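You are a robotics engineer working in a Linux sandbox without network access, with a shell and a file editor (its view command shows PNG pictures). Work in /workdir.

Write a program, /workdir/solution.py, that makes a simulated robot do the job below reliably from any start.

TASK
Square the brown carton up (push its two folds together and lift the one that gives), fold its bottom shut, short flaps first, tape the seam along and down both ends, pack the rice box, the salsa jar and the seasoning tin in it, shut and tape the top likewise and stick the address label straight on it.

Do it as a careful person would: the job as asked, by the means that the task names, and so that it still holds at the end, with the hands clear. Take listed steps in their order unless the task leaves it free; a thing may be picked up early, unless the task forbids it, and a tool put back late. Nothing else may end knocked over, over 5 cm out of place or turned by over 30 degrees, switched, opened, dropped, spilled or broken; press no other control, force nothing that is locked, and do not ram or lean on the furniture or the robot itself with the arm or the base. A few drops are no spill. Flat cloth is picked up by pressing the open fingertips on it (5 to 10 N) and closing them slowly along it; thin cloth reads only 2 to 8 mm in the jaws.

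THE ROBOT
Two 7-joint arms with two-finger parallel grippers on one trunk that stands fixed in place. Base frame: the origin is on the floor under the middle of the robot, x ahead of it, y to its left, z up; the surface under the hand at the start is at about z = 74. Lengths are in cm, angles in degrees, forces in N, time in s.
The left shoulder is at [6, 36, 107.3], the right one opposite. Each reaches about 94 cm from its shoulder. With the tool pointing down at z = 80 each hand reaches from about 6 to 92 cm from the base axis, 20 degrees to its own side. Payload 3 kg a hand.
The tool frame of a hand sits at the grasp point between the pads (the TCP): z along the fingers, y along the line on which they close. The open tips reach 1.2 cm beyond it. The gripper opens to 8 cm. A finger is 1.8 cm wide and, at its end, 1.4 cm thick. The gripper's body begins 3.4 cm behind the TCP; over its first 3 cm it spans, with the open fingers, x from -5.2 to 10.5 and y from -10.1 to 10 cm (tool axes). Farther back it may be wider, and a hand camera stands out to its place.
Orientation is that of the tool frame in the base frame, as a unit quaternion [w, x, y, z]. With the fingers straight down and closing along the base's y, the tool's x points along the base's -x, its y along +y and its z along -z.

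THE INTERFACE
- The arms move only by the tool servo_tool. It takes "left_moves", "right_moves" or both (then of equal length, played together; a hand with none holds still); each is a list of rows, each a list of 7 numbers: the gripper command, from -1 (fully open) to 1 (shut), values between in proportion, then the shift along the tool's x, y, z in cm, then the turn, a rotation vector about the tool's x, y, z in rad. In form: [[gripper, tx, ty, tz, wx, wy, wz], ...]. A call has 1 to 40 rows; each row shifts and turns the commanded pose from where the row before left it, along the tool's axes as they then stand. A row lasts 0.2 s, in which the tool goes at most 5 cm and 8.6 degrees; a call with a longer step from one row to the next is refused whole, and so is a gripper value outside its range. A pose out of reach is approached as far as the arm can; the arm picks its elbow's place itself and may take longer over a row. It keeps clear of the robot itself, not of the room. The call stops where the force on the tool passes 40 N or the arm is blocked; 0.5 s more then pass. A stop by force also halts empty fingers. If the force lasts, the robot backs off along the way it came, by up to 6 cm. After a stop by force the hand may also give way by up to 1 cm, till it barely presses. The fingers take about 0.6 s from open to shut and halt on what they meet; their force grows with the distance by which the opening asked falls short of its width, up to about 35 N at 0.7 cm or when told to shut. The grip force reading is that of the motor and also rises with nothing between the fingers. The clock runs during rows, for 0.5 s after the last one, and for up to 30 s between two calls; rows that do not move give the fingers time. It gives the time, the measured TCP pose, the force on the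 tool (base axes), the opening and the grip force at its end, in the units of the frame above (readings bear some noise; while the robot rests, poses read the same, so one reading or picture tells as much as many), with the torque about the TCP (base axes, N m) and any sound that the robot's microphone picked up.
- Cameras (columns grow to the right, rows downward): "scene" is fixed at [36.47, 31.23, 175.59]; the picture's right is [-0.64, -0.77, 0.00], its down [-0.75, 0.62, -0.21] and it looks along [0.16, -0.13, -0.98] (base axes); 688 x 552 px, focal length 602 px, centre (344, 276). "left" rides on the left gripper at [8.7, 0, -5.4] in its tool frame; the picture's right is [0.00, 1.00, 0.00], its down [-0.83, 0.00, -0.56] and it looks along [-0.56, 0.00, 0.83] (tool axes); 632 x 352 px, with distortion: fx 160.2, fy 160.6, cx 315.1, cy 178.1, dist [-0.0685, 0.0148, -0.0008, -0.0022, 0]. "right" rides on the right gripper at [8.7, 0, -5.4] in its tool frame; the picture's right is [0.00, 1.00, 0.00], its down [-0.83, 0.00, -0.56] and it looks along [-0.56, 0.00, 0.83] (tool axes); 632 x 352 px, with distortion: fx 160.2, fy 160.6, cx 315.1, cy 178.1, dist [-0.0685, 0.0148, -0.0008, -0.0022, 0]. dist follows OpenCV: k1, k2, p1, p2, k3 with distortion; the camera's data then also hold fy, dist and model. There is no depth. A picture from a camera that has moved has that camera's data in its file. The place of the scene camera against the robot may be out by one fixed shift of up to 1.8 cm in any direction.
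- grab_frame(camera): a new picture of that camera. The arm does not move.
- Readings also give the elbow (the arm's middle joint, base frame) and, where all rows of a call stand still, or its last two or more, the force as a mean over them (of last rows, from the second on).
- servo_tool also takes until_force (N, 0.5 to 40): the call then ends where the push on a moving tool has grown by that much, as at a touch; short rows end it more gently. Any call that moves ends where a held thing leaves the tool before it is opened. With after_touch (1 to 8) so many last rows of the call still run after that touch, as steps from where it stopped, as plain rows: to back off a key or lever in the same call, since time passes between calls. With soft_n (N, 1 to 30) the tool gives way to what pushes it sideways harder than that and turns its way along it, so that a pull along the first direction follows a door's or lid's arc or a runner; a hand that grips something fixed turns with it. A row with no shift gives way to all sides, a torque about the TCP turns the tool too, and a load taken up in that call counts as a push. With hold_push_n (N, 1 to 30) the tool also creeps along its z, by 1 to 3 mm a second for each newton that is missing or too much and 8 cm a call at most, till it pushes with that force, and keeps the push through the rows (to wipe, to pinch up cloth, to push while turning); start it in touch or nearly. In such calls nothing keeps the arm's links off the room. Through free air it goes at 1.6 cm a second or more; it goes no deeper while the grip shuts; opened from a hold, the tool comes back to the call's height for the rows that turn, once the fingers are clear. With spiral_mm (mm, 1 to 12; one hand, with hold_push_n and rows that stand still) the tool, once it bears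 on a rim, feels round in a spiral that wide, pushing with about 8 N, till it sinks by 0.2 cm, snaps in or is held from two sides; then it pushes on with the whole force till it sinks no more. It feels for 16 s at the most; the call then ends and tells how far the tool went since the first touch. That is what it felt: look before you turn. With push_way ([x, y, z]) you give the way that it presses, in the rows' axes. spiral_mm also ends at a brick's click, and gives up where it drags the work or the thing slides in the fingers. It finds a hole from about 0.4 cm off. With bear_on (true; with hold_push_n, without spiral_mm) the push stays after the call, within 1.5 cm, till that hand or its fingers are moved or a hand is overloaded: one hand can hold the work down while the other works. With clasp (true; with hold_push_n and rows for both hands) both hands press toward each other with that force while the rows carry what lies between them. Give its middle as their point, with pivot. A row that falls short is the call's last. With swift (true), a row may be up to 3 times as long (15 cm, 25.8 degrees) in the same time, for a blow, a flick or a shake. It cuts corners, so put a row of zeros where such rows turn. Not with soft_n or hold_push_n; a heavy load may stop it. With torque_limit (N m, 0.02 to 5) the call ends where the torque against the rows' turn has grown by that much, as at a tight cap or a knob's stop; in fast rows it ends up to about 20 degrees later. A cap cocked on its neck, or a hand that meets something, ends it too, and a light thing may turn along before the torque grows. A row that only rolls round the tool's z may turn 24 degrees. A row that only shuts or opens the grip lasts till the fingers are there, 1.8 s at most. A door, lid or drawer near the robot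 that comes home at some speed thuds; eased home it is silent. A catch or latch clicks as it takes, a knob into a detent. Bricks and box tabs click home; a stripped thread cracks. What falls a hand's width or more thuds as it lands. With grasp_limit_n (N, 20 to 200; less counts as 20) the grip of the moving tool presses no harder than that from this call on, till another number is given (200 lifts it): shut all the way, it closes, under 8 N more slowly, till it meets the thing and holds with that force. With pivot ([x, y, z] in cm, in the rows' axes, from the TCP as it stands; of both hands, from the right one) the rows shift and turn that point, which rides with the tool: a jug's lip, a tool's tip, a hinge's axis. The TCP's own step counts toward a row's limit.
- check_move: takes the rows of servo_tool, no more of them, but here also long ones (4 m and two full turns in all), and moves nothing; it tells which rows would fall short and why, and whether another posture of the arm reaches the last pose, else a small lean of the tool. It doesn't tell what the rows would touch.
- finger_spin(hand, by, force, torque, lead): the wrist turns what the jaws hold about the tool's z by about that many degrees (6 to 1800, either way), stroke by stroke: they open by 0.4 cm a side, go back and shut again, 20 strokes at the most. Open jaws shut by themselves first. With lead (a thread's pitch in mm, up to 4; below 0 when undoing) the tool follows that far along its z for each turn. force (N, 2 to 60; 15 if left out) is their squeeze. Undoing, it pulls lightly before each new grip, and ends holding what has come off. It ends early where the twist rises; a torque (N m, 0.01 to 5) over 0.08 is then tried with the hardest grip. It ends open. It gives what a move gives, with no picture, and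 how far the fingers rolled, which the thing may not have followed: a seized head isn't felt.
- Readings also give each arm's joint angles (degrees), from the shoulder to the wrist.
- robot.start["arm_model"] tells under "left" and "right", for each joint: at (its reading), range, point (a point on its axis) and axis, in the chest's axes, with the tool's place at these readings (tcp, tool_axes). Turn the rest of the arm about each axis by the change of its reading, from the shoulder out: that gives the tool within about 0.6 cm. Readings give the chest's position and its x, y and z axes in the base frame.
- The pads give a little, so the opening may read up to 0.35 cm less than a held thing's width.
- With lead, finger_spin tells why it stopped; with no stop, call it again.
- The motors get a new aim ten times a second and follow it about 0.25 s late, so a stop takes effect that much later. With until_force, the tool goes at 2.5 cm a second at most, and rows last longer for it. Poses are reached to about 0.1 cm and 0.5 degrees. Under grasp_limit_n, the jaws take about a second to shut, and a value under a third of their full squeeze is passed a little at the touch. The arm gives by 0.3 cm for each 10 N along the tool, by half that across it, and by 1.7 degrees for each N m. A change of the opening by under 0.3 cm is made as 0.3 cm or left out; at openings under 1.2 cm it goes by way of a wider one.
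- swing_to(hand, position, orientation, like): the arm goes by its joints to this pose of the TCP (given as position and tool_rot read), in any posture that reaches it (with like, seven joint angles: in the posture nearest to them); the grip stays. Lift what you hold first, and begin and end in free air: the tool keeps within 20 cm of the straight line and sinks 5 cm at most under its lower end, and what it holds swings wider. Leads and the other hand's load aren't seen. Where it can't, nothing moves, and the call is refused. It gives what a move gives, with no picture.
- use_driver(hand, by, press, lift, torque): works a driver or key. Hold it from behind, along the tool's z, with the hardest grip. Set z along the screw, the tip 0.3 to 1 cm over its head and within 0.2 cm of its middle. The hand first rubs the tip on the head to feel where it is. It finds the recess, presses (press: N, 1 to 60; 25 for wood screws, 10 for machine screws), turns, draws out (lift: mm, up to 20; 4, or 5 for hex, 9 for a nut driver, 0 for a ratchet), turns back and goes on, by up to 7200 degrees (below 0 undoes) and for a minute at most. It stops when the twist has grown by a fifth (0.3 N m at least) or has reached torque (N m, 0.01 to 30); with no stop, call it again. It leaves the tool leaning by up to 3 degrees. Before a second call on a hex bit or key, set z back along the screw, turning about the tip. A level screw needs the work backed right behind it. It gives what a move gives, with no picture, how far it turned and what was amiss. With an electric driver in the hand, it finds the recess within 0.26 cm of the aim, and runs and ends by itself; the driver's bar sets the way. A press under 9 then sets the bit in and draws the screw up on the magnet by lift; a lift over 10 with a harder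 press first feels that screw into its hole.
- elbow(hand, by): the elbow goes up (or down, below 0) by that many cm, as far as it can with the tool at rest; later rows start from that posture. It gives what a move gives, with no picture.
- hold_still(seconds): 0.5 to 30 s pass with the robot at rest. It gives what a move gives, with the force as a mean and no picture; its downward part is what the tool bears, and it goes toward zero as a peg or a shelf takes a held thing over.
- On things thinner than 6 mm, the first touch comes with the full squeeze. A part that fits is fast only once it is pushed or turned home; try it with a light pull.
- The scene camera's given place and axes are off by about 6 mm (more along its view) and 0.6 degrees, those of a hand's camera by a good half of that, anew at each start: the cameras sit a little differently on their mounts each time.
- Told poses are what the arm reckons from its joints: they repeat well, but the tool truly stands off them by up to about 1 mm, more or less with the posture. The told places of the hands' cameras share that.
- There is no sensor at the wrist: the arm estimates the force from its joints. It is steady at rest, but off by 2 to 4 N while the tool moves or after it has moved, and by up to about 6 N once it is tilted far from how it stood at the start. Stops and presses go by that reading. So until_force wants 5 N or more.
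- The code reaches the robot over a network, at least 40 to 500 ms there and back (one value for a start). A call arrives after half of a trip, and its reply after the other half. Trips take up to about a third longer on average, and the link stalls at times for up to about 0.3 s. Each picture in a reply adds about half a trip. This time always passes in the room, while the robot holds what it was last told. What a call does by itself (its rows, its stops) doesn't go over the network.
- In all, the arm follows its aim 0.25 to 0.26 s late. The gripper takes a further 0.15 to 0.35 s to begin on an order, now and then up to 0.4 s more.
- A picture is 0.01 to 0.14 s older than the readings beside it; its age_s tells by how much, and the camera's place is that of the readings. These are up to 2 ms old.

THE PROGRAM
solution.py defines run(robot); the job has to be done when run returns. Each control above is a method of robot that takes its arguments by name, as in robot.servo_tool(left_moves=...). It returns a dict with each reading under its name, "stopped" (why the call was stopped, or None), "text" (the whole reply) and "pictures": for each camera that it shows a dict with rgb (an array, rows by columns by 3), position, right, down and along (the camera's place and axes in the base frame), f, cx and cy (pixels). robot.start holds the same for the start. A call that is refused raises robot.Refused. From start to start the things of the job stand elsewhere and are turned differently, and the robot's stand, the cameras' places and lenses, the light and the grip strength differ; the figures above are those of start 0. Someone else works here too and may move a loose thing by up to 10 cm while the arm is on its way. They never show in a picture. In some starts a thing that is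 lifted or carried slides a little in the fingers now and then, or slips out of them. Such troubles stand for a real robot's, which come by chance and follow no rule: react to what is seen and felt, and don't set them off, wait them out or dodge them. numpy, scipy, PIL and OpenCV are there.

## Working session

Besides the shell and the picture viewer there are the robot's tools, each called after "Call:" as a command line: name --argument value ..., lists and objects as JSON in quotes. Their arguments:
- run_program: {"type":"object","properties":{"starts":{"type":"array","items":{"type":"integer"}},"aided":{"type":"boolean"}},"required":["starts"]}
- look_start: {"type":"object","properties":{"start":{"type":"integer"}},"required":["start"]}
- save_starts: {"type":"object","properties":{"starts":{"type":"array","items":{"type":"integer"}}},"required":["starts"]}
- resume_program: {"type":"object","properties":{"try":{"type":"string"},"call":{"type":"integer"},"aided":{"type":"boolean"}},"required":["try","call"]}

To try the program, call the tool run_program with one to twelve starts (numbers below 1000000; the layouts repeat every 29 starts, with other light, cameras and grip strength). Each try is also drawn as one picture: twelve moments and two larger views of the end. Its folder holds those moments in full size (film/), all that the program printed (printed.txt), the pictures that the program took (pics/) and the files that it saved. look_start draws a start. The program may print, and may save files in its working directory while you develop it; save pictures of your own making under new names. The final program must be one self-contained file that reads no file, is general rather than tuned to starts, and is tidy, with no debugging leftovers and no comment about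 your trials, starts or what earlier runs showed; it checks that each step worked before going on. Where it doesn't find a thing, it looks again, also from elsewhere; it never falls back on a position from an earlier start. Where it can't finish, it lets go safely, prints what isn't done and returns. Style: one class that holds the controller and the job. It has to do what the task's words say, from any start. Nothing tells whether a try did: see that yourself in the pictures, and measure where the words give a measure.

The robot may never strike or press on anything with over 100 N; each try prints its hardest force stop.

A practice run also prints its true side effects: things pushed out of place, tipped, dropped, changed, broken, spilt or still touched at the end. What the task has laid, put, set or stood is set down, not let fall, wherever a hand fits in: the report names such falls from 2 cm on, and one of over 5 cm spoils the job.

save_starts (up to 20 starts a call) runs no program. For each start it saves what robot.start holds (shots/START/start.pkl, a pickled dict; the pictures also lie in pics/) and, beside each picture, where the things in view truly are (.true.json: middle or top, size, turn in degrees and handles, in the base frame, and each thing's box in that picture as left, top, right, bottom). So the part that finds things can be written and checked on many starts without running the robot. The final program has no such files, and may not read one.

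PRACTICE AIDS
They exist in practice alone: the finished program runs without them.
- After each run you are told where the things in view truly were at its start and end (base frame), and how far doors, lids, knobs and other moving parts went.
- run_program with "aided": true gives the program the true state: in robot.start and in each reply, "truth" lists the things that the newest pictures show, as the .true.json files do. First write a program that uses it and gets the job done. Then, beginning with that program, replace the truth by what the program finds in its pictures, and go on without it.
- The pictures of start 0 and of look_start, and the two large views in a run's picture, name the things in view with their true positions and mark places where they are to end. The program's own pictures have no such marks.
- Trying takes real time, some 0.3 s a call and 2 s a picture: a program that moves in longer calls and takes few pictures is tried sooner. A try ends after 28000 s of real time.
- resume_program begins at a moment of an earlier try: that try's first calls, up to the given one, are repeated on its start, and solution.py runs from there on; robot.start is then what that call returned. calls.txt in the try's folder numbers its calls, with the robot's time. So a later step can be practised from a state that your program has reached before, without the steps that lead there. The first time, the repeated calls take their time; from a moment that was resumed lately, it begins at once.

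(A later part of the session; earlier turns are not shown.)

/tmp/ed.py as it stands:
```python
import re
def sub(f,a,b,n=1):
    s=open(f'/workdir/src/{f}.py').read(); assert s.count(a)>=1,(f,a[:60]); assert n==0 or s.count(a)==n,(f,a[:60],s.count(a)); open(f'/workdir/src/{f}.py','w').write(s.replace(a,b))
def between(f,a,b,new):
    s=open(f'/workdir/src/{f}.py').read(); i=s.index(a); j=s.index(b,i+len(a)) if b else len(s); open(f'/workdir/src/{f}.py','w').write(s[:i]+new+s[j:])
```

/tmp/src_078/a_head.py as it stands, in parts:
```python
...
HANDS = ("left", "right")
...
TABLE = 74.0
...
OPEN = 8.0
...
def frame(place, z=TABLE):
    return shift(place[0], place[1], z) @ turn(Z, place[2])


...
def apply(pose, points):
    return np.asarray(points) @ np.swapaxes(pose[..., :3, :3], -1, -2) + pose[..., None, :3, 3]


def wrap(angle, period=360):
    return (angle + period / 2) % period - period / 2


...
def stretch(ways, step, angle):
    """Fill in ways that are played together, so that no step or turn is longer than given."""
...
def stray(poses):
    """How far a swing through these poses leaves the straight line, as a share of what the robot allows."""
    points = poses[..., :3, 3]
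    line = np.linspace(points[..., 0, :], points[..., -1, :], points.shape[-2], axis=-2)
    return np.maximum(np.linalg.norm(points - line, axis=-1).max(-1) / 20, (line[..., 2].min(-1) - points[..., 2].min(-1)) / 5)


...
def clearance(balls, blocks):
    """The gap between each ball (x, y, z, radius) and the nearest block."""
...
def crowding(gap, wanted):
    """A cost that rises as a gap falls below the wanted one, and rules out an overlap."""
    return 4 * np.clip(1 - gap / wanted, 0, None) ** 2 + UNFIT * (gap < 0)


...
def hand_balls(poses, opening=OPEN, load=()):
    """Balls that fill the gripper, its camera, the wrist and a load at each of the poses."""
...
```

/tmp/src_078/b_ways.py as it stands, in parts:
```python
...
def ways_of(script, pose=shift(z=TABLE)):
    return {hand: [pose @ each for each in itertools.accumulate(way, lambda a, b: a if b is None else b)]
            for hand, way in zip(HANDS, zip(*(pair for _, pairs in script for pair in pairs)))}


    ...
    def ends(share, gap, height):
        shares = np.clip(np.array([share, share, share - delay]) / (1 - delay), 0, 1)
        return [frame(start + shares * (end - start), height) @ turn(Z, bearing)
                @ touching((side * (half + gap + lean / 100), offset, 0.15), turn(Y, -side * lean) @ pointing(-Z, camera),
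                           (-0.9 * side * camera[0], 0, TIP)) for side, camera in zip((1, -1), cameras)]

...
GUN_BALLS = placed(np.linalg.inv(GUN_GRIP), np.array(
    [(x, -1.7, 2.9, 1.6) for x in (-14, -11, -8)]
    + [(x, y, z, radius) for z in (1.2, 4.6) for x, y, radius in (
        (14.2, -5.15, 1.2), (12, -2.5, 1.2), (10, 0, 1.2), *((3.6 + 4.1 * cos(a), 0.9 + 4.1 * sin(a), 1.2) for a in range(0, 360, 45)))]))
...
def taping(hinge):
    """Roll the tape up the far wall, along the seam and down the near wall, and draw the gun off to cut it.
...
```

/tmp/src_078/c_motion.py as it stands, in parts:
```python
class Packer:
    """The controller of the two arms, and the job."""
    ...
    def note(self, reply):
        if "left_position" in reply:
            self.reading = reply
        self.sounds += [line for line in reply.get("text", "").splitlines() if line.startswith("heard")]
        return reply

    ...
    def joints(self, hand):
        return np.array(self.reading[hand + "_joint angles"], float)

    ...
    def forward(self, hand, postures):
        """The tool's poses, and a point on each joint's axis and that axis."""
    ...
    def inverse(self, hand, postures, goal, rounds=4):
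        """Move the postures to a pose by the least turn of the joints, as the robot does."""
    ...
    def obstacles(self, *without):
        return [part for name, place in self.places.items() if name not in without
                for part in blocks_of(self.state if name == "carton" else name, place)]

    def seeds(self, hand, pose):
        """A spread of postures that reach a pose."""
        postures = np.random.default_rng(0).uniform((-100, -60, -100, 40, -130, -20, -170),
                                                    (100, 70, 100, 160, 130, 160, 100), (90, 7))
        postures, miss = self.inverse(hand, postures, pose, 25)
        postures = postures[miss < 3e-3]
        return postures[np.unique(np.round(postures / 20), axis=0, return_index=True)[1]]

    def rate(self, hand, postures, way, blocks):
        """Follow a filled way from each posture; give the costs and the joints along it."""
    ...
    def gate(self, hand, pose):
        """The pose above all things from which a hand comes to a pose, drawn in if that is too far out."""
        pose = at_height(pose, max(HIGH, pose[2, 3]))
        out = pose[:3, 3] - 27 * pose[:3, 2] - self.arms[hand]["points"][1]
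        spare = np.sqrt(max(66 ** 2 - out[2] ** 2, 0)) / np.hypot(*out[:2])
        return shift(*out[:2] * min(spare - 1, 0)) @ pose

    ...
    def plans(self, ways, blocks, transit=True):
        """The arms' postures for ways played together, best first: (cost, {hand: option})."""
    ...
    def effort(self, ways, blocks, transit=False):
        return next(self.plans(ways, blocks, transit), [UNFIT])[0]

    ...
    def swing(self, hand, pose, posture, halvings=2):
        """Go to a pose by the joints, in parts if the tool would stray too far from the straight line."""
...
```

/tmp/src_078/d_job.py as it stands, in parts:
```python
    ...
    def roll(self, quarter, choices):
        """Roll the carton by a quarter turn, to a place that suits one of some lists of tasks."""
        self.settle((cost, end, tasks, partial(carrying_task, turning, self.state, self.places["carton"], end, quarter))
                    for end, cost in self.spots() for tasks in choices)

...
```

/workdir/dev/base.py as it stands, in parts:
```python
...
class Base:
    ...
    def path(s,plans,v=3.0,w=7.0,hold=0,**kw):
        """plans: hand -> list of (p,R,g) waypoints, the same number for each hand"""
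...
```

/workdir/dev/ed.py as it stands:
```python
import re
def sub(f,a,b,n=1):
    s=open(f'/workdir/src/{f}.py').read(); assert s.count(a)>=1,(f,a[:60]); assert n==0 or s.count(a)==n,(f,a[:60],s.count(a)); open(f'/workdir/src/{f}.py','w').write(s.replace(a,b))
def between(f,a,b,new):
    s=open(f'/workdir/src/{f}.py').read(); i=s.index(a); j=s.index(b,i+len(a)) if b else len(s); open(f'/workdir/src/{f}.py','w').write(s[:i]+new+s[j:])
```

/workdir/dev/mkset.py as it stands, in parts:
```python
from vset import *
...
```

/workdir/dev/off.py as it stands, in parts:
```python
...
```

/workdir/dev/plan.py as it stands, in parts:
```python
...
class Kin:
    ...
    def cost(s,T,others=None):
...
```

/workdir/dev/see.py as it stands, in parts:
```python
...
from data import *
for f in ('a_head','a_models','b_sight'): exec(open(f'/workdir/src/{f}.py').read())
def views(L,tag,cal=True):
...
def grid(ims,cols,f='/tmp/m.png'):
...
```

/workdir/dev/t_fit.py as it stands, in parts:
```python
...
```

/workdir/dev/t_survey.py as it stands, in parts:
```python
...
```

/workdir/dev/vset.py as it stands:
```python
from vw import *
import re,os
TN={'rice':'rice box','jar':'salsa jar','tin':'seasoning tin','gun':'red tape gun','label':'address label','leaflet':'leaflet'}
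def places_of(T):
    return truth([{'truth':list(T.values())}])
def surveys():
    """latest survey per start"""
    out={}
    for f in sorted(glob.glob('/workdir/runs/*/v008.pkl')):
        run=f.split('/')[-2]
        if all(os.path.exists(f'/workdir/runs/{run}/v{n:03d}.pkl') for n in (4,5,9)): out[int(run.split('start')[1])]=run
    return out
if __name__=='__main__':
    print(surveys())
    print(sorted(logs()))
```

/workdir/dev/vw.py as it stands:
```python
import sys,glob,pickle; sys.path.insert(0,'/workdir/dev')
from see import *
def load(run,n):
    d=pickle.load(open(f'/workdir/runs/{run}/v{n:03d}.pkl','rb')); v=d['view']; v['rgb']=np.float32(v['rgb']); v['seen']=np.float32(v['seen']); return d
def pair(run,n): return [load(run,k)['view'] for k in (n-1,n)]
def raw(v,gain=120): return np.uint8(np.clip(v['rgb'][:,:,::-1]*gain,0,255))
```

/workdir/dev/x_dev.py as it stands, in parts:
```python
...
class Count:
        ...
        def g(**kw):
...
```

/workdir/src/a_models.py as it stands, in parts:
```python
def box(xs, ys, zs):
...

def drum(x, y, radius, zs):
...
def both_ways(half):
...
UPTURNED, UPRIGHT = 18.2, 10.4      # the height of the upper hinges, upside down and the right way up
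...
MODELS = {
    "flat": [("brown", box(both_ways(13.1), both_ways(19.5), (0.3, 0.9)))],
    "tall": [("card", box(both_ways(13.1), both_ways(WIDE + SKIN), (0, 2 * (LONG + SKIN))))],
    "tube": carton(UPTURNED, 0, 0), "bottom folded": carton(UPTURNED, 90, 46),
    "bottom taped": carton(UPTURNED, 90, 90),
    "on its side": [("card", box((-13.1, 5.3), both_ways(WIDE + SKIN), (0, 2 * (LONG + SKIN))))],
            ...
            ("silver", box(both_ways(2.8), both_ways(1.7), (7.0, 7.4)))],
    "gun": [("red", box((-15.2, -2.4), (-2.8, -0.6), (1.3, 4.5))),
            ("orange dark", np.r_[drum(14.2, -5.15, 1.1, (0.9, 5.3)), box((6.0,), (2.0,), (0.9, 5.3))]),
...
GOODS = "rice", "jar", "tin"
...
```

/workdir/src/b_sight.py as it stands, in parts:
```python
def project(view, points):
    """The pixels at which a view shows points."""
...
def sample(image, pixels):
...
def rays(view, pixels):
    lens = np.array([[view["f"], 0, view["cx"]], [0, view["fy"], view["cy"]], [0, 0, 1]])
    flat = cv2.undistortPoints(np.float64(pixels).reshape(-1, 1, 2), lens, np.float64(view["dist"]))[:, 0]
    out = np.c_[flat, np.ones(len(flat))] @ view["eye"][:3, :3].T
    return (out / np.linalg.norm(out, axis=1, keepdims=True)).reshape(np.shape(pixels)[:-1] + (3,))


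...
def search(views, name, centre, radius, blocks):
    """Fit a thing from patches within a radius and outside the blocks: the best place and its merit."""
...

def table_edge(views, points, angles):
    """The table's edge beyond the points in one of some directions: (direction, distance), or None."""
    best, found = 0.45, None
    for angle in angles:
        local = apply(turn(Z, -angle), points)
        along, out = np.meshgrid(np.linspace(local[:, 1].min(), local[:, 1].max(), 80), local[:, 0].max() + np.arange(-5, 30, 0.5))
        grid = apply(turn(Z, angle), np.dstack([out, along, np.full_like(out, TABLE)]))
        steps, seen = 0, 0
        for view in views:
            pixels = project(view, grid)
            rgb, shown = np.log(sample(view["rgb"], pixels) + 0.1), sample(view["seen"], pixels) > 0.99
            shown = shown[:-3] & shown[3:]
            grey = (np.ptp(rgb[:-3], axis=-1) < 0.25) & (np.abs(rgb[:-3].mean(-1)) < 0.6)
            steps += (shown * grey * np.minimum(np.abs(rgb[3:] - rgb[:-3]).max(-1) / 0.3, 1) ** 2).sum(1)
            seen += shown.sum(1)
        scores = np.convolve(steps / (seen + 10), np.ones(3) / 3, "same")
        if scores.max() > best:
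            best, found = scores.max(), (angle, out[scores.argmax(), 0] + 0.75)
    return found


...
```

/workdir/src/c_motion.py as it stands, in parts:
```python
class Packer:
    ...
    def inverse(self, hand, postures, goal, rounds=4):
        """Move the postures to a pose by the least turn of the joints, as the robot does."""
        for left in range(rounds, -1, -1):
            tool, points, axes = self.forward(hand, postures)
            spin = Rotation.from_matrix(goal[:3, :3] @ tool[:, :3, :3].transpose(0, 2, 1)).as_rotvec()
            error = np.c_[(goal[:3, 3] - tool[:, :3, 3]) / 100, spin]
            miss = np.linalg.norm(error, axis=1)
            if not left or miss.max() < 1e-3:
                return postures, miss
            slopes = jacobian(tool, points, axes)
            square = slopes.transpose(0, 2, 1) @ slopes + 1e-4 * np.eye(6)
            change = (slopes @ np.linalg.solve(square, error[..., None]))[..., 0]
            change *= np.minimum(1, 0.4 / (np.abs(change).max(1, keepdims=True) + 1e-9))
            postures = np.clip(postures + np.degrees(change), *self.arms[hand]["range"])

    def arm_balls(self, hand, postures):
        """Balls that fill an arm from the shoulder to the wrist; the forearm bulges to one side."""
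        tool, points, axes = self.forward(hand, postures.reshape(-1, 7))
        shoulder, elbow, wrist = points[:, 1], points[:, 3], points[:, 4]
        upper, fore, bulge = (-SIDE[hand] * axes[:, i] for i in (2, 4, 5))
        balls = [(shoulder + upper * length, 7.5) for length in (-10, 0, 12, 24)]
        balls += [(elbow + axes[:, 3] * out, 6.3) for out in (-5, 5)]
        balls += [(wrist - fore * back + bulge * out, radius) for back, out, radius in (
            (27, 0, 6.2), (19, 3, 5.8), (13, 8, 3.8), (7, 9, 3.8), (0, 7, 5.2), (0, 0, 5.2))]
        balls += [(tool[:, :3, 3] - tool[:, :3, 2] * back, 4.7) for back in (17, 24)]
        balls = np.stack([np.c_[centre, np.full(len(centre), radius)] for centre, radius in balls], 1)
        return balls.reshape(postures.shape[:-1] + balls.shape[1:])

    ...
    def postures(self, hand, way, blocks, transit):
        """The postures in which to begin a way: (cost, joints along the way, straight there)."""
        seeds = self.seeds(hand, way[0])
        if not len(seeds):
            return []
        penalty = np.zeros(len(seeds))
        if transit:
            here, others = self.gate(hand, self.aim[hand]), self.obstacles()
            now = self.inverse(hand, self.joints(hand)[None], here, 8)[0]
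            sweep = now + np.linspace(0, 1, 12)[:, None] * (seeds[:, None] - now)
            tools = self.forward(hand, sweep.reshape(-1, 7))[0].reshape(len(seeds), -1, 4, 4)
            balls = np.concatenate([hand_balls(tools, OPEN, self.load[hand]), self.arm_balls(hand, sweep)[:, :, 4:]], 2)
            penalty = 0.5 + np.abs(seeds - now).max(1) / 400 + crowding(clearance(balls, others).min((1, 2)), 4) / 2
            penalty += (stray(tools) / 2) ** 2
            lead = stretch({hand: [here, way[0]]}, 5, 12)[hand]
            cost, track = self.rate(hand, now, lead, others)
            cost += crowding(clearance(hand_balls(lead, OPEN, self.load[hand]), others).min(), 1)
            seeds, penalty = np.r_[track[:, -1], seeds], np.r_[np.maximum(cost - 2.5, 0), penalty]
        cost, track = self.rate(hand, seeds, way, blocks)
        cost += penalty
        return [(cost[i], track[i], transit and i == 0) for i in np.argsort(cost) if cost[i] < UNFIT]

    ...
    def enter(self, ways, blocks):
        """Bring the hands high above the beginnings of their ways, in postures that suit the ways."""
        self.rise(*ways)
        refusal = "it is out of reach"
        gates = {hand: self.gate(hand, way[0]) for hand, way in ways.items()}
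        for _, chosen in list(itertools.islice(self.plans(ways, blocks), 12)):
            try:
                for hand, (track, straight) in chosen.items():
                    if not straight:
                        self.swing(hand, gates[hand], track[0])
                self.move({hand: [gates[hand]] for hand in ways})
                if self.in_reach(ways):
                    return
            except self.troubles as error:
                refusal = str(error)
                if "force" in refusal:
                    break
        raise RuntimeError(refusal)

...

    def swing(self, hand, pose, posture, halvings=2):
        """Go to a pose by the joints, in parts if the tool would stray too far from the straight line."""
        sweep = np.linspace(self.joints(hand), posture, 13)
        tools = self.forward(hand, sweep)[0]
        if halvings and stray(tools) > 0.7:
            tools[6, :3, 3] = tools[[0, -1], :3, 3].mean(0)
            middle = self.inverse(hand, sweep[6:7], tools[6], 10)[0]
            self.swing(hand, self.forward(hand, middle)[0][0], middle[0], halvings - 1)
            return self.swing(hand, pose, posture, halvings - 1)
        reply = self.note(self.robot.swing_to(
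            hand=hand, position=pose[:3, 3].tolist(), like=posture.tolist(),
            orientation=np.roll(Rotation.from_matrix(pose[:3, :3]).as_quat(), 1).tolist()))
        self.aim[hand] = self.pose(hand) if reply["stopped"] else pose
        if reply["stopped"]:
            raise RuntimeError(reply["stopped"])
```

```bash
cd /workdir && W=200 dev/lg 077_start11 4 5 | grep -v " mv " | head -30; echo; W=200 dev/lg 077_start8 4 5 | grep -v " mv \|felt\|heard: rip" | head -40
```

```text
[66 t148] STEP 4 tape its bottom
[66 t148] chose [0, ([52. , 14. , -0.2]), None] 0s
[66 t148] chose ['right', ([-1. , 0. , -0.3, -4. , -1.7, 2.6]), 2.2, 4.6] 0s
[69 t153] swing right [17. -23. -3. 140. -3. 49. 5.] off 0.0
[73 t158] see gun [55.6 -23. 10.5] 0.71 moved [0.3 0. 0.] err [0.21, 0.1] 0.5
[75 t159] see gun [55.5 -23. 10.7] 0.45 moved [-0.1 0. 0.3] err [0.13, 0.13] 0.7
[80 t169] TROUBLE RuntimeError('it is out of reach') ['tape', 'enter']
 l [36.1 42 114.9] F[-0.8 0.2 -0.1] q[-137 62 144 146 -32 91 24.] | r [52 -25.4 111.9] F[0.6 2 -4.9] q[16 -23 -2 139 -2 49 4.] gap 48.2 15 10
[80 t169] holding gun True 2.2 grip 35.2
[83 t175] swing right [86. -52. -59. 135. -53. 70. 41.] off 4.0
[86 t178] holding gun True 2.2 grip 35.3
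[94 t192] swing left [-86. 66. 122. 122. -44. 108. 56.] off 2.0
[98 t193] see bottom folded [52. 14. 0.] 0.90 moved [0. -0. 0.2] [52.7, 22.2, 87.1] yaw 180.0 tilt 90 baB46 baT1 baW92 frB46 frT1 leB89 leW88 riB89 riW88
[98 t193] merits bottom taped=0.88 bottom folded=0.90
[98 t193] tape? [-10. 18.3] False
[98 t193] NOT DONE
[98 t193] chose [0, ([52., 14., 0.]), None] 0s
[98 t193] chose ['right', ([-1. , 0. , -0.3, -4. , -1.7, 2.6]), 2.2, 4.6] 0s
[104 t203] see gun [55.5 -23. 10.9] 0.70 moved [0.2 -0.1 0.3] err [0.15, 0.03] 0.9
[106 t204] see gun [55.4 -22.9 10.9] 0.45 moved [-0. 0.1 0.] err [0.11, 0.11] 0.9
[114 t222] swing left [-34. -75. 57. 159. 68. 49. -22.] off 2.0
[115 t226] swing right [9. 29. 31. 88. 78. 42. 58.] off 0.0
[126 t240] >> heard: rip 
[126 t240] felt 1.0 [-0.1, -0.1, 1.1, 2.1, 3.3] 3.3 w 2.2
[127 t242] >> heard: rip 
[133 t251] >> heard: rip 
[134 t252] felt 1.2 [-0.1, 0.3, 0.4, 1.7, 6.5] 11.3 w 2.2
[135 t255] >> heard: rip, rip 
[137 t264] >> heard: rip, rip 
[140 t271] >> heard: rip 

[89 t235] STEP 4 tape its bottom
[89 t235] chose [0, ([53. , 13.6, 5.8]), None] 0s
[89 t235] chose ['right', ([-1. , 0. , -0.3, -4. , -1.7, 2.6]), 2.2, 4.6] 0s
[92 t242] swing right [37. -23. -10. 139. -12. 50. 26.] off 2.0
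[96 t246] see gun [52.3 -13.9 8.] 0.74 moved [-0.1 0.2 0.4] err [-0.05, -0.1] -0.0
[98 t248] see gun [52.1 -13.8 8.7] 0.51 moved [-0.1 0.1 0.7] err [-0.15, 0.04] 0.7
[103 t259] TROUBLE RuntimeError('it is out of reach') ['tape', 'enter']
 l [36.1 42 115.1] F[-0.6 1.5 0.3] q[-136 63 143 145 -33 92 24.] | r [48.5 -16.2 112] F[-0.2 0.3 -5.7] q[35 -23 -8 139 -11 50 26.] gap 38.3 15 27
[103 t259] holding gun True 2.18 grip 37.7
[106 t265] swing right [90. -42. -54. 136. -46. 65. 51.] off 4.0
[109 t268] holding gun True 2.18 grip 38.1
[117 t283] swing left [-85. 64. 121. 120. -44. 107. 55.] off 2.0
[121 t285] see bottom folded [53. 13.6 6.] 0.84 moved [0. 0. 0.1] [52.1, 22.0, 87.1] yaw -174.0 tilt 90 baB46 baW92 frB46 frT1 leB89 leW88 riB89 riW88
[121 t285] merits bottom taped=0.79 bottom folded=0.84
[121 t285] tape? [-10. 18.3] False
[121 t285] NOT DONE
[121 t285] chose [0, ([53. , 13.6, 6.]), None] 0s
[121 t285] chose ['right', ([-1. , 0. , -0.3, -4. , -1.7, 2.6]), 2.2, 4.6] 0s
[124 t291] swing right [91. -43. -54. 136. -47. 66. 51.] off 3.0
[128 t295] see gun [52.2 -13.9 7.8] 0.74 moved [-0.1 0.3 -0.1] err [0.02, -0.0] -0.2
[130 t297] see gun [52.4 -13.9 7.8] 0.50 moved [0.2 0. -0.] err [0.24, -0.0] -0.2
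[135 t308] TROUBLE RuntimeError('it is out of reach') ['tape', 'enter']
 l [36 42 115.] F[-0.1 0.1 0.6] q[-109 84 137 142 -47 112 44.] | r [48.4 -16.1 111.9] F[0.2 1 -6.4] q[92 -44 -55 136 -48 66 52.] gap 38.3 15 27
[135 t308] holding gun True 2.18 grip 38.0
[139 t316] swing right [-40. -45. 56. 137. 41. 61. -13.] off 3.0
[142 t319] holding gun True 2.18 grip 37.9
[150 t335] swing left [-128. 26. 139. 124. -13. 86. 24.] off 6.0
[154 t336] see bottom folded [52.8 13.6 5.8] 0.84 moved [-0.1 0. -0.2] [52.1, 22.0, 87.1] yaw -174.0 tilt 90 baB46 baW92 frB46 frT1 leB89 leW88 riB89 riW88
[154 t336] merits bottom taped=0.80 bottom folded=0.84
[154 t336] tape? [-10. 18.3] False
[154 t336] NOT DONE
[154 t336] chose [0, ([52.8, 13.6, 5.8]), None] 0s
[154 t336] chose ['right', ([-1. , 0. , -0.3, -4. , -1.7, 2.6]), 2.2, 4.6] 0s
[157 t347] swing left [56. -72. -42. 144. -40. 100. 33.] off 3.0
[160 t350] swing right [-40. -44. 56. 137. 40. 61. -13.] off 3.0
[164 t354] see gun [52.4 -14. 7.7] 0.74 moved [-0.1 0.3 0.4] err [0.06, -0.05] -0.3
[166 t356] see gun [52.4 -13.9 7.3] 0.50 moved [0.1 0. -0.4] err [0.14, -0.01] -0.7
[172 t371] swing left [-16. -55. 46. 162. 34. 29. 8.] off 1.0
[173 t376] swing right [20. 26. 16. 88. 82. 53. 57.] off 1.0
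[213 t446] >> heard: snap 
```

```bash
cd /workdir
dev/py - <<'EOF'
from ed import *
sub('c_motion','''            spin = Rotation.from_matrix(goal[:3, :3] @ tool[:, :3, :3].transpose(0, 2, 1)).as_rotvec()
            error = np.c_[(goal[:3, 3] - tool[:, :3, 3]) / 100, spin]
''','''            spin = Rotation.from_matrix(goal[..., :3, :3] @ tool[:, :3, :3].transpose(0, 2, 1)).as_rotvec()
            error = np.c_[(goal[..., :3, 3] - tool[:, :3, 3]) / 100, spin]
''')
sub('c_motion','''    def arm_balls(self''','''    def sweep(self, hand, starts, ends):
        """The postures and the tool's poses along swings from starts to ends."""
        postures = np.linspace(starts, ends, 7, axis=-2)
        return postures, self.forward(hand, postures.reshape(-1, 7))[0].reshape(*postures.shape[:-1], 4, 4)

    def routes(self, hand, starts, ends, halvings=2):
        """The postures to swing through from starts to ends, so that the tool keeps near the straight line."""
        if not halvings:
            return np.stack([starts, ends], 1)
        postures, tools = self.sweep(hand, starts, ends)
        astray = stray(tools) > 0.6
        tools[:, 3, :3, 3] = tools[:, [0, -1], :3, 3].mean(1)
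        middles = np.where(astray[:, None], self.inverse(hand, postures[:, 3], tools[:, 3], 10)[0], postures[:, 3])
        return np.concatenate([self.routes(hand, starts, middles, halvings - 1)[:, :-1],
                               self.routes(hand, middles, ends, halvings - 1)], 1)

    def arm_balls(self''')
sub('c_motion','''            sweep = now + np.linspace(0, 1, 12)[:, None] * (seeds[:, None] - now)
            tools = self.forward(hand, sweep.reshape(-1, 7))[0].reshape(len(seeds), -1, 4, 4)
            balls = np.concatenate([hand_balls(tools, OPEN, self.load[hand]), self.arm_balls(hand, sweep)[:, :, 4:]], 2)
            penalty = 0.5 + np.abs(seeds - now).max(1) / 400 + crowding(clearance(balls, others).min((1, 2)), 4) / 2
            penalty += (stray(tools) / 2) ** 2
''','''            routes = self.routes(hand, now + 0 * seeds, seeds)
            sweep, tools = self.sweep(hand, routes[:, :-1], routes[:, 1:])
            balls = np.concatenate([hand_balls(tools, OPEN, self.load[hand]), self.arm_balls(hand, sweep)[..., 4:, :]], -2)
            gap = np.minimum(clearance(balls, others), balls[..., 2] - balls[..., 3] - TABLE - 8).min((1, 2, 3))
            penalty = 0.5 + np.abs(np.diff(routes, axis=1)).max(2).sum(1) / 300 + crowding(gap, 4) / 2
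            penalty += 3 * stray(tools).max(1) ** 4
''')
between('c_motion','    def swing(self',None,'''    def swing(self, hand, pose, posture):
        """Go to a pose by the joints, stopping where the route bends."""
        route = self.routes(hand, self.joints(hand)[None], posture[None])[0]
        stops = route[1:-1][np.abs(np.diff(route, 2, axis=0)).max(1) > 0.1]
        for pose, posture in (*zip(self.forward(hand, stops)[0], stops), (pose, posture)):
            reply = self.note(self.robot.swing_to(
                hand=hand, position=pose[:3, 3].tolist(), like=posture.tolist(),
                orientation=np.roll(Rotation.from_matrix(pose[:3, :3]).as_quat(), 1).tolist()))
            self.aim[hand] = self.pose(hand) if reply["stopped"] else pose
            if reply["stopped"]:
                raise RuntimeError(reply["stopped"])
''')
sub('c_motion','''                if "force" in refusal:''','''                if "force" in refusal or "held thing" in refusal:''')
EOF
cat > dev/t_enter.py <<'EOF'
from off import *
def packer(run,step,ql=None,qr=None):
    s=Packer.__new__(Packer); s.__dict__.update(pickle.load(open(f'/workdir/runs/{run}/state{step}.pkl','rb'))); s.reading=dict(s.reading)
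    for h,q in zip(HANDS,(ql,qr)):
        if q is not None:
            s.reading[h+'_joint angles']=q; T=s.aim[h]=s.forward(h,np.array([q],float))[0][0]
            s.reading[h+'_position']=T[:3,3]; s.reading[h+'_tool_rot']=np.roll(Rotation.from_matrix(T[:3,:3]).as_quat(),1)
    return s
if __name__=='__main__':
  for run,ql,qr in (('077_start11',[-137,62,144,146,-32,91,24],[16,-23,-2,139,-2,49,4]),('077_start8',[-136,63,143,145,-33,92,24],[35,-23,-8,139,-11,50,26]),('077_start8',[-109,84,137,142,-47,112,44],[92,-44,-55,136,-48,66,52]),('077_start2',None,None)):
    s=packer(run,4,ql,qr); s.load['right']=GUN_BALLS; s.places.pop('gun')
    ways=ways_of(sum(taping(UPTURNED),[]),frame(s.places['carton'])); B=s.obstacles('carton')
    W=stretch({h:[s.gate(h,w[0]),*w] for h,w in ways.items()},6,14)
    for h in HANDS:
        t=time.time()
        for tr in (False,True): print(run,h,tr,[(round(c,1),k[0].round().astype(int).tolist()) for c,k,st in s.postures(h,W[h],B,tr)[:2]],round(time.time()-t,1))
    print([round(c,1) for c,_ in itertools.islice(s.plans(ways,B),5)],round(s.effort(ways,B),1))
EOF
dev/py dev/t_enter.py | sed 's/np.float64//g'
```

```text
077_start11 left False [((0.6), [-36, -80, 59, 158, 71, 54, -21]), ((1.5), [4, -46, 23, 164, 0, 22, 26])] 0.2Traceback (most recent call last):
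  File "/workdir/dev/t_enter.py", line 16, in <module>
    for tr in (False,True): print(run,h,tr,[(round(c,1),k[0].round().astype(int).tolist()) for c,k,st in s.postures(h,W[h],B,tr)[:2]],round(time.time()-t,1))
                                                                                                         ~~~~~~~~~~^^^^^^^^^^^^^
  File "<string>", line 959, in postures
  File "<string>", line 884, in routes
ValueError: could not broadcast input array from shape (2,3) into shape (32,3)
```

```bash
cd /workdir && dev/py - <<'EOF'
from ed import *
sub('c_motion','tools[:, [0, -1], :3, 3].mean(1)','tools[:, ::6, :3, 3].mean(1)')
EOF
dev/py dev/t_enter.py | sed 's/np.float64//g'
```

```text
077_start11 left False [((0.6), [-36, -80, 59, 158, 71, 54, -21]), ((1.5), [4, -46, 23, 164, 0, 22, 26])] 0.2
077_start11 left True [((2.9), [-36, -80, 59, 158, 71, 54, -21]), ((5.0), [-45, -94, 60, 157, 80, 69, -25])] 0.5
077_start11 right False [] 0.2
077_start11 right True [] 0.5
[] 20.0
077_start8 left False [((0.5), [-13, -51, 45, 160, 25, 27, 16]), ((0.5), [-16, -54, 48, 159, 33, 29, 11])] 0.2
077_start8 left True [((1.8), [-38, -82, 62, 155, 69, 55, -12]), ((3.2), [-40, -85, 62, 155, 71, 58, -14])] 0.4
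077_start8 right False [((2.1), [-43, 26, 85, 111, 68, 36, 43]), ((2.1), [-38, 16, 74, 110, 78, 45, 40])] 0.2
077_start8 right True [((2.4), [45, 6, -17, 110, 91, 59, 39]), ((3.0), [-81, -22, 99, 110, 105, 76, 41])] 0.4
[(4.2), (4.9), (5.1), (5.1), (5.1)] 2.5
077_start8 left False [((0.5), [-13, -51, 45, 160, 25, 27, 16]), ((0.5), [-16, -54, 48, 159, 33, 29, 11])] 0.2
077_start8 left True [((4.3), [-38, -82, 62, 155, 69, 55, -12]), ((4.5), [-29, -68, 58, 157, 56, 41, -5])] 0.4
077_start8 right False [((2.1), [-43, 26, 85, 111, 68, 36, 43]), ((2.1), [-38, 16, 74, 110, 78, 45, 40])] 0.2
077_start8 right True [((3.2), [-81, -22, 99, 110, 105, 76, 41]), ((3.2), [-35, 14, 70, 110, 80, 47, 40])] 0.4
[(7.5), (7.5), (7.5), (7.6), (7.6)] 2.5
077_start2 left False [((0.2), [-84, 62, 121, 145, -89, 69, 75]), ((0.2), [92, -57, -58, 145, -86, 64, 75])] 0.2
077_start2 left True [((0.9), [-84, 62, 121, 145, -89, 69, 75]), ((1.4), [-50, -66, 66, 146, 75, 46, -27])] 0.5
077_start2 right False [((2.8), [-5, 15, 37, 101, 84, 46, 42]), ((2.9), [2, 14, 29, 101, 86, 48, 41])] 0.2
077_start2 right True [((2.9), [2, 14, 28, 101, 86, 48, 41]), ((3.6), [-5, 15, 37, 101, 84, 46, 42])] 0.4
[(3.8), (4.3), (4.3), (4.5), (4.6)] 3.0
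```

```bash
cd /workdir && cat dev/diag.py; cat dev/t_tape.py
```

```text
import sys; sys.path.insert(0,'/workdir/dev')
from off import *
class P(Packer):
    def prepare(s): pass
s=P(R(0)); z=np.zeros(3)
def diag(script,p,tag='',blocks=[]):
    ways=ways_of(script,frame(p))
    full=stretch({h:[s.gate(h,w[0]),*w] for h,w in ways.items()},6,14)
    out=[]
    for h,way in full.items():
        opts=s.postures(h,way,blocks,False)
        if not opts: out.append(f'{h[0]} no seeds'); continue
        c,tr,_=opts[0]
        T=s.forward(h,tr)[0]; miss=np.linalg.norm(T[:,:3,3]-way[:,:3,3],axis=1)+np.abs(T[:,:3,:3]-way[:,:3,:3]).max((1,2))*50
        lo,hi=s.arms[h]['range']; m=np.minimum(tr-lo,hi-tr); m[:,3]=np.minimum(tr[:,3]-26,180-tr[:,3])
        i=np.argmax(miss) if miss.max()>0.5 else np.argmin(m.min(1))
        loc=np.linalg.inv(frame(p))@way[i]
        out.append(f'{h[0]} c={c:.1f} i={i}/{len(way)} miss={miss.max():.1f} at {loc[:3,3].round(0)} j{np.argmin(m[i])+1} m={m[i].min():.0f} q={tr[i].round(0).astype(int)}')
    print(tag,p,f'{s.plan(ways,blocks,False)[0][0]:.1f}',*out,sep='\n   ' )
if __name__=='__main__':
    print(s.arms['left']['range'],s.arms['right']['range'])
    for p in[(46,12,0),(64,12,0)]:
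        diag(folding_bottom(),p,'fb'); diag(taping(UPTURNED),p,'tb'); diag(taping(UPRIGHT),p,'tt'); diag(spreading(),p,'sp'); diag(folding_top(),p,'ft')
from t_why import *
def f(a):
    hinge,y=a; s=P(0); sc=sum(taping(hinge),[])
    return [''.join('.' if e>=10 else f'{e:.0f}'[-1] for e in (s.effort(ways_of(sc,frame((x,y,yaw))),[]) for yaw in (-24,-12,-6,0,6,12,24))) for x in (46,50,54,58,62,66,70)]
if __name__=='__main__':
  with Pool(2) as p:
    ys=(20,14,8,0,-10,-24)
    for y,r,q in zip(ys,p.map(f,[(UPTURNED,y) for y in ys]),p.map(f,[(UPRIGHT,y) for y in ys])): print(f'{y:3d} |',' '.join(r),' || ',' '.join(q))
```

```bash
cd /workdir && cat > /tmp/d.py <<'EOF'
import sys; sys.path.insert(0,'/workdir/dev')
from t_enter import *
s=packer('077_start11',4); s.places.pop('gun'); p=s.places['carton']
ways=ways_of(sum(taping(UPTURNED),[]),frame(p)); h='right'
way=stretch({h:[s.gate(h,w[0]),*w] for h,w in ways.items()},6,14)[h]
seeds=s.seeds(h,way[0]); cost,tr=s.rate(h,seeds,way,[])
for i in np.argsort(cost)[:5]:
    t=tr[i]; T=s.forward(h,t)[0]; miss=np.linalg.norm(T[:,:3,3]-way[:,:3,3],axis=1)
    arm=s.arm_balls(h,t); g=np.linalg.norm((arm[:,2]-arm[:,8])[:,:3],axis=-1)-18.3; j=g.argmin()
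    print(cost[i].round(1),'miss',miss.max().round(2),miss.argmax(),'fore',g.min().round(1),j,len(way),t[j].round(),way[j][:3,3])
EOF
dev/py /tmp/d.py; time dev/py dev/t_tape.py; grep -h "check " runs/07*/log.txt | sed 's/.*check [0-9.]*s//' | cut -c1-200 | sort | uniq -c | sort -rn | head
```

```text
42.7 miss 2.55 48 fore 12.0 45 58 [-54.   4. 125. 153. 164.  56. -74.] [21.77 14.89 99.62]
42.7 miss 2.53 48 fore 12.0 45 58 [-55.   4. 126. 153. 164.  56. -74.] [21.77 14.89 99.62]
42.8 miss 2.46 48 fore 11.9 45 58 [-61.   3. 132. 153. 164.  56. -74.] [21.77 14.89 99.62]
42.8 miss 2.45 48 fore 11.9 45 58 [-62.   3. 133. 153. 164.  56. -74.] [21.77 14.89 99.62]
42.9 miss 2.43 48 fore 11.9 45 58 [-65.   3. 136. 153. 164.  56. -73.] [21.77 14.89 99.62]
 20 | .....82 4....32 4...31. ....3.. ....... ....... .......  ||  ......3 ....433 ....31. ...43.. ....... ....... .......
 14 | 3....32 .....10 4...202 ....11. ...23.. ....... .......  ||  .....42 ....321 ....212 ...312. ...14.. ..3.... .......
  8 | 3...... ....312 4...111 ...2013 ...112. ..22... .......  ||  .....33 ....422 ...5212 ...2114 ..3113. ..12... .3.....
  0 | ....... 4...... ...3... ..42221 ..2111. ..101.. ..1....  ||  ....... ....... ...4..2 ..42211 ..2111. .3101.. .21....
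-10 | ....... ....... ......2 ......1 .222.23 .31111. ...5...  ||  ....... ....... ......2 ......1 .322111 .21111. ...4...
-24 | ......3 ......1 ......1 .....11 ....415 ....... .......  ||  ......2 ......1 .....21 .....11 ....312 ....... .......
real	1m29.675s
user	2m54.616s
sys	0m0.944s
```

```bash
cd /workdir && dev/py - <<'EOF'
from ed import *
sub('a_models','''    "gun": [("red"''','''    "rice lying": [("yellow cream pale", box(both_ways(5.25), both_ways(3.6), (0, 4)))],
    "jar lying": [(colours, drum(2.7, 0, 2.7, xs)[:, ::-1]) for colours, xs in (("red pale", (-3.5, 2.3)), ("gold", (2.5, 3.5)))],
    "tin lying": [("green pale", box(both_ways(3.7), both_ways(2.8), (0, 3.4)))],
    "tin on edge": [("green pale", box(both_ways(3.7), both_ways(1.7), (0, 5.6)))],
    "gun": [("red"''')
EOF
cat > dev/t_packed.py <<'EOF'
from vset import *
from multiprocessing import Pool
cv2.setNumThreads(1)
def job(run):
    out=[]; done=set()
    ns=sorted(int(f[-7:-4]) for f in glob.glob(f'/workdir/runs/{run}/v*.pkl'))
    for n in ns:
        if n-1 not in ns: continue
        d=load(run,n)
        if d['state']!='spread' or d['hand']!='right' or load(run,n-1)['hand']!='left': continue
        key=tuple(k for k in GOODS if k not in d['places'])
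        if key in done: continue
        done.add(key); V=pair(run,n); c=d['places']['carton']; o=[]
        for k in GOODS:
            r=[search(V,m,c,12,[]) for m in MODELS if m.startswith(k)]
            o.append(('+' if k in key else '-')+'/'.join(f'{m:.1f}'.replace('0.','.').replace('-1.0','x') for p,m in r))
        out.append(' '.join(o))
    return run,out
runs=[f.split('/')[-2] for f in sorted(glob.glob('/workdir/runs/0[5-9]*/state9.pkl'))]
for run,o in Pool(2).imap(job,runs): print(run,' | '.join(o))
EOF
time dev/py dev/t_packed.py
```

```text
051_start22 +.4/.5 -.3/.2 -x/x/x | +.5/.5 +.3/.2 -x/x/x | +.5/.6 +.3/.2 +x/x/x
053_start0 +.4/.5 -.3/.1 -x/x/x | +.5/.5 +.3/.0 -x/x/x | +.5/.5 +.2/.2 +x/x/x
058_start0 +.5/.5 -.4/.2 -x/x/x | +.5/.5 +.1/.1 -x/x/x | +.5/.5 +.2/.3 +x/x/x
058_start19 +.5/.4 --.4/.1 -x/x/x | +.5/.4 +x/.2 -x/x/x | +.5/.4 +x/.2 +x/x/x
058_start22 +.5/.5 -.4/.2 -x/x/x | +.5/.5 +.2/.3 -x/x/x | +.5/.5 +.4/.3 +x/x/x
058_start9 +.5/.4 -.3/.1 -x/x/x | +.4/.4 +.3/.2 -x/x/x
070_start1 +.5/.4 -.4/.1 -x/x/x | +.4/.4 +.3/.2 -x/x/x | +.4/.4 +.1/.1 +x/x/x
070_start27 +.4/.5 -.3/.1 -x/x/x | +.4/.4 +.4/.2 -x/x/x | +.4/.4 +.3/.2 +x/x/x
077_start11 -x/x -.3/.1 -x/x/x | +.5/.5 -.4/.2 -x/x/x | +.4/.5 +x/.3 -x/x/x | +.5/.5 +x/.3 +x/x/x
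077_start13 +.4/.4 -.4/.1 -x/x/x | +.4/.7 +.4/.3 -x/x/x | +.4/.6 +.4/.2 +x/x/x
077_start2 +.4/.4 -.4/.1 -x/x/x | +.4/.4 +.4/.2 -x/x/x | +.4/.4 +.5/.2 +x/x/x
077_start4 +.4/.4 -.3/.1 -x/x/x | +.4/.5 +.3/.3 -x/x/x | +.4/.5 +.4/.3 +x/x/x
077_start5 +.5/.4 -.4/.1 -x/x/x | +.5/.4 +.5/.2 -x/x/x
077_start7 +.4/.5 -x/.2 -x/x/x
077_start8 +.5/.4 -.4/.1 -x/x/x | +.5/.6 +.1/.3 -x/x/x | +.5/.4 +.2/.1 +x/x/x
real	0m21.830s
user	0m38.949s
sys	0m0.594s
```

```bash
cd /workdir && dev/py - <<'EOF'
from vset import *
ims=[]
for run in ('077_start2','077_start8','058_start19','070_start1'):
    ns=sorted(int(f[-7:-4]) for f in glob.glob(f'/workdir/runs/{run}/v*.pkl'))
    n=[n for n in ns if n-1 in ns and load(run,n)['state']=='spread' and 'tin' not in load(run,n)['places']][0]
    c=load(run,n)['places']['carton']
    for v in pair(run,n):
        xs,ys=np.meshgrid(c[0]+np.arange(-16,16,1/9),c[1]+np.arange(-14,14,1/9))
        ims.append(np.uint8(np.clip(sample(v['rgb'],project(v,np.dstack([xs,ys,xs*0+81.5])))[::-1,:,::-1]*130,0,255)))
grid(ims,4)
EOF
```

```text
(no output)
```

View /tmp/m.png

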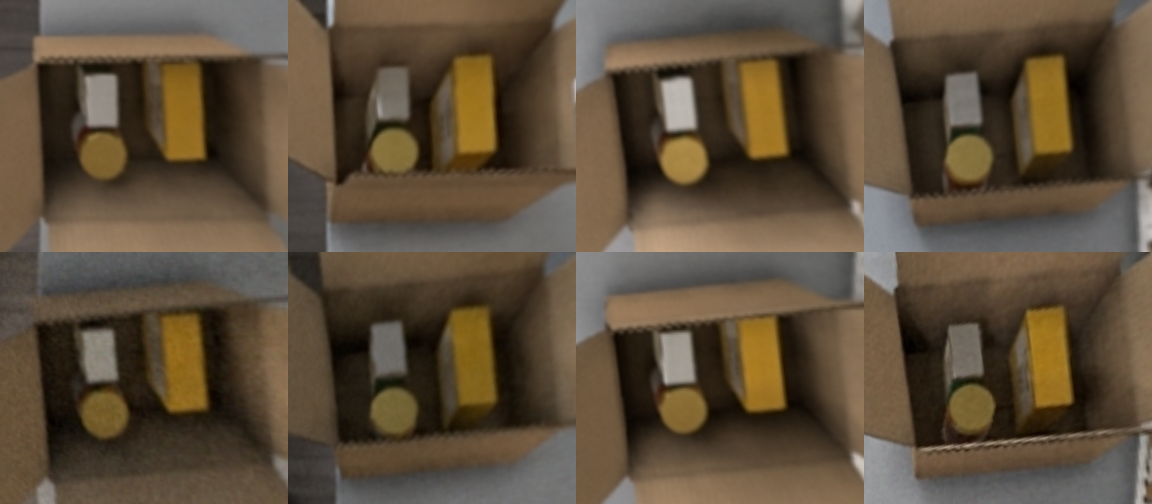

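```bash
cd /workdir && dev/py - <<'EOF'
from ed import *
sub('b_sight','''def table_edge(''','''def filling(views, pose):
    """The area in which the open carton shows something other than card."""
    xs, ys = np.meshgrid(np.arange(-10, 10, 0.25), np.arange(-6.5, 6.5, 0.25))
    areas = []
    for view in views:
        rgb = sample(view["rgb"], project(view, apply(pose, np.dstack([xs, ys, np.full_like(xs, 7.5)]))))
        hue, saturation, brightness = cv2.split(cv2.cvtColor(cv2.GaussianBlur(rgb, (0, 0), 1), cv2.COLOR_RGB2HSV))
        other = (np.abs(wrap(hue - np.median(hue))) > 7) | (saturation < 0.55 * np.median(saturation))
        areas.append(np.sum(other & (brightness > 0.35)) / 16)
    return np.mean(areas)


def table_edge(''')
EOF
python - <<'EOF'
s=open('/workdir/dev/t_packed.py').read()
a=s.index("        for k in GOODS:\n"); b=s.index("    return run,out")
s=s[:a]+"        out.append(''.join(k[0] for k in key)+f':{filling(V,frame(c)):.0f}')\n"+s[b:]
open('/workdir/dev/t_packed.py','w').write(s)
EOF
dev/py dev/t_packed.py
```

```text
051_start22 r:37 | rj:41 | rjt:46
053_start0 r:25 | rj:45 | rjt:43
058_start0 r:23 | rj:47 | rjt:49
058_start19 r:11 | rj:14 | rjt:33
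058_start22 r:36 | rj:42 | rjt:40
058_start9 r:38 | rj:48
070_start1 r:37 | rj:45 | rjt:40
070_start27 r:42 | rj:44 | rjt:46
077_start11 :0 | r:31 | rj:30 | rjt:40
077_start13 r:38 | rj:38 | rjt:39
077_start2 r:39 | rj:44 | rjt:40
077_start4 r:22 | rj:16 | rjt:35
077_start5 r:39 | rj:51
077_start7 r:43
077_start8 r:41 | rj:60 | rjt:51
```

```bash
cd /workdir && dev/py - <<'EOF'
from vset import *
ims=[]
for run in ('077_start4','058_start19','077_start13'):
    ns=sorted(int(f[-7:-4]) for f in glob.glob(f'/workdir/runs/{run}/v*.pkl'))
    n=[n for n in ns if n-1 in ns and load(run,n)['state']=='spread' and 'tin' not in load(run,n)['places']][0]
    c=load(run,n)['places']['carton']
    for v in pair(run,n):
        xs,ys=np.meshgrid(np.arange(-12,12,1/8),np.arange(-8,8,1/8))
        rgb=sample(v['rgb'],project(v,apply(frame(c),np.dstack([xs,ys,xs*0+7.5]))))[::-1]
        h,s,b=cv2.split(cv2.cvtColor(cv2.GaussianBlur(rgb,(0,0),2),cv2.COLOR_RGB2HSV))
        ims+=[np.uint8(np.clip(rgb[:,:,::-1]*130,0,255)),cv2.applyColorMap(np.uint8(np.clip((h-20)*8,0,255)),cv2.COLORMAP_JET),cv2.applyColorMap(np.uint8(np.clip(s*255,0,255)),cv2.COLORMAP_JET)]
        print(np.percentile(h,[10,25,50,75,90]),np.percentile(s,[5,25,50,75]))
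grid(ims,6)
EOF
```

```text
[30.37 31.29 32.58 35.62 39.14] [0.18 0.41 0.49 0.59]
[29.99 31.39 33.58 37.38 40.47] [0.19 0.45 0.53 0.62]
[30.2  32.21 34.62 38.07 39.75] [0.2  0.43 0.54 0.64]
[31.59 33.19 35.28 39.07 42.  ] [0.17 0.45 0.53 0.65]
[29.33 30.44 31.9  35.63 38.63] [0.17 0.41 0.5  0.6 ]
[28.91 30.32 32.28 36.67 40.37] [0.2  0.42 0.46 0.54]
```

View /tmp/m.png

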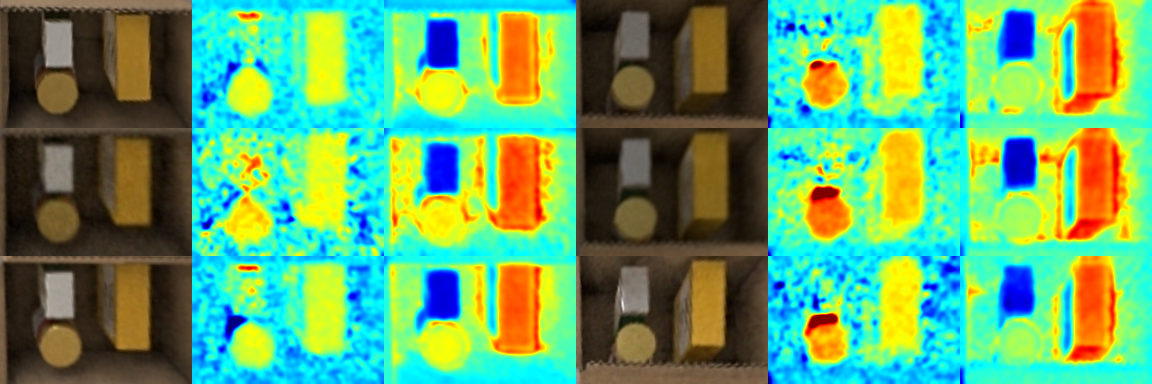

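```bash
cd /workdir && dev/py - <<'EOF'
from ed import *
sub('b_sight','''cv2.GaussianBlur(rgb, (0, 0), 1), cv2.COLOR_RGB2HSV))
        other = (np.abs(wrap(hue - np.median(hue))) > 7) | (saturation < 0.55 * np.median(saturation))
        areas.append(np.sum(other & (brightness > 0.35)) / 16)''','''cv2.GaussianBlur(rgb, (0, 0), 1.2), cv2.COLOR_RGB2HSV))
        other = (np.abs(wrap(hue - np.percentile(hue, 25))) > 5) | (saturation < 0.6 * np.median(saturation))
        areas.append(np.sum(other & (brightness > np.percentile(brightness, 30))) / 16)''')
EOF
dev/py dev/t_packed.py | tr '\n' ';'
```

```text
051_start22 r:57 | rj:87 | rjt:112;053_start0 r:57 | rj:85 | rjt:111;058_start0 r:59 | rj:88 | rjt:117;058_start19 r:53 | rj:80 | rjt:105;058_start22 r:57 | rj:89 | rjt:110;058_start9 r:54 | rj:87;070_start1 r:61 | rj:90 | rjt:112;070_start27 r:63 | rj:91 | rjt:116;077_start11 :0 | r:60 | rj:90 | rjt:114;077_start13 r:56 | rj:86 | rjt:108;077_start2 r:58 | rj:89 | rjt:114;077_start4 r:55 | rj:87 | rjt:109;077_start5 r:59 | rj:85;077_start7 r:64;077_start8 r:55 | rj:87 | rjt:114;
```

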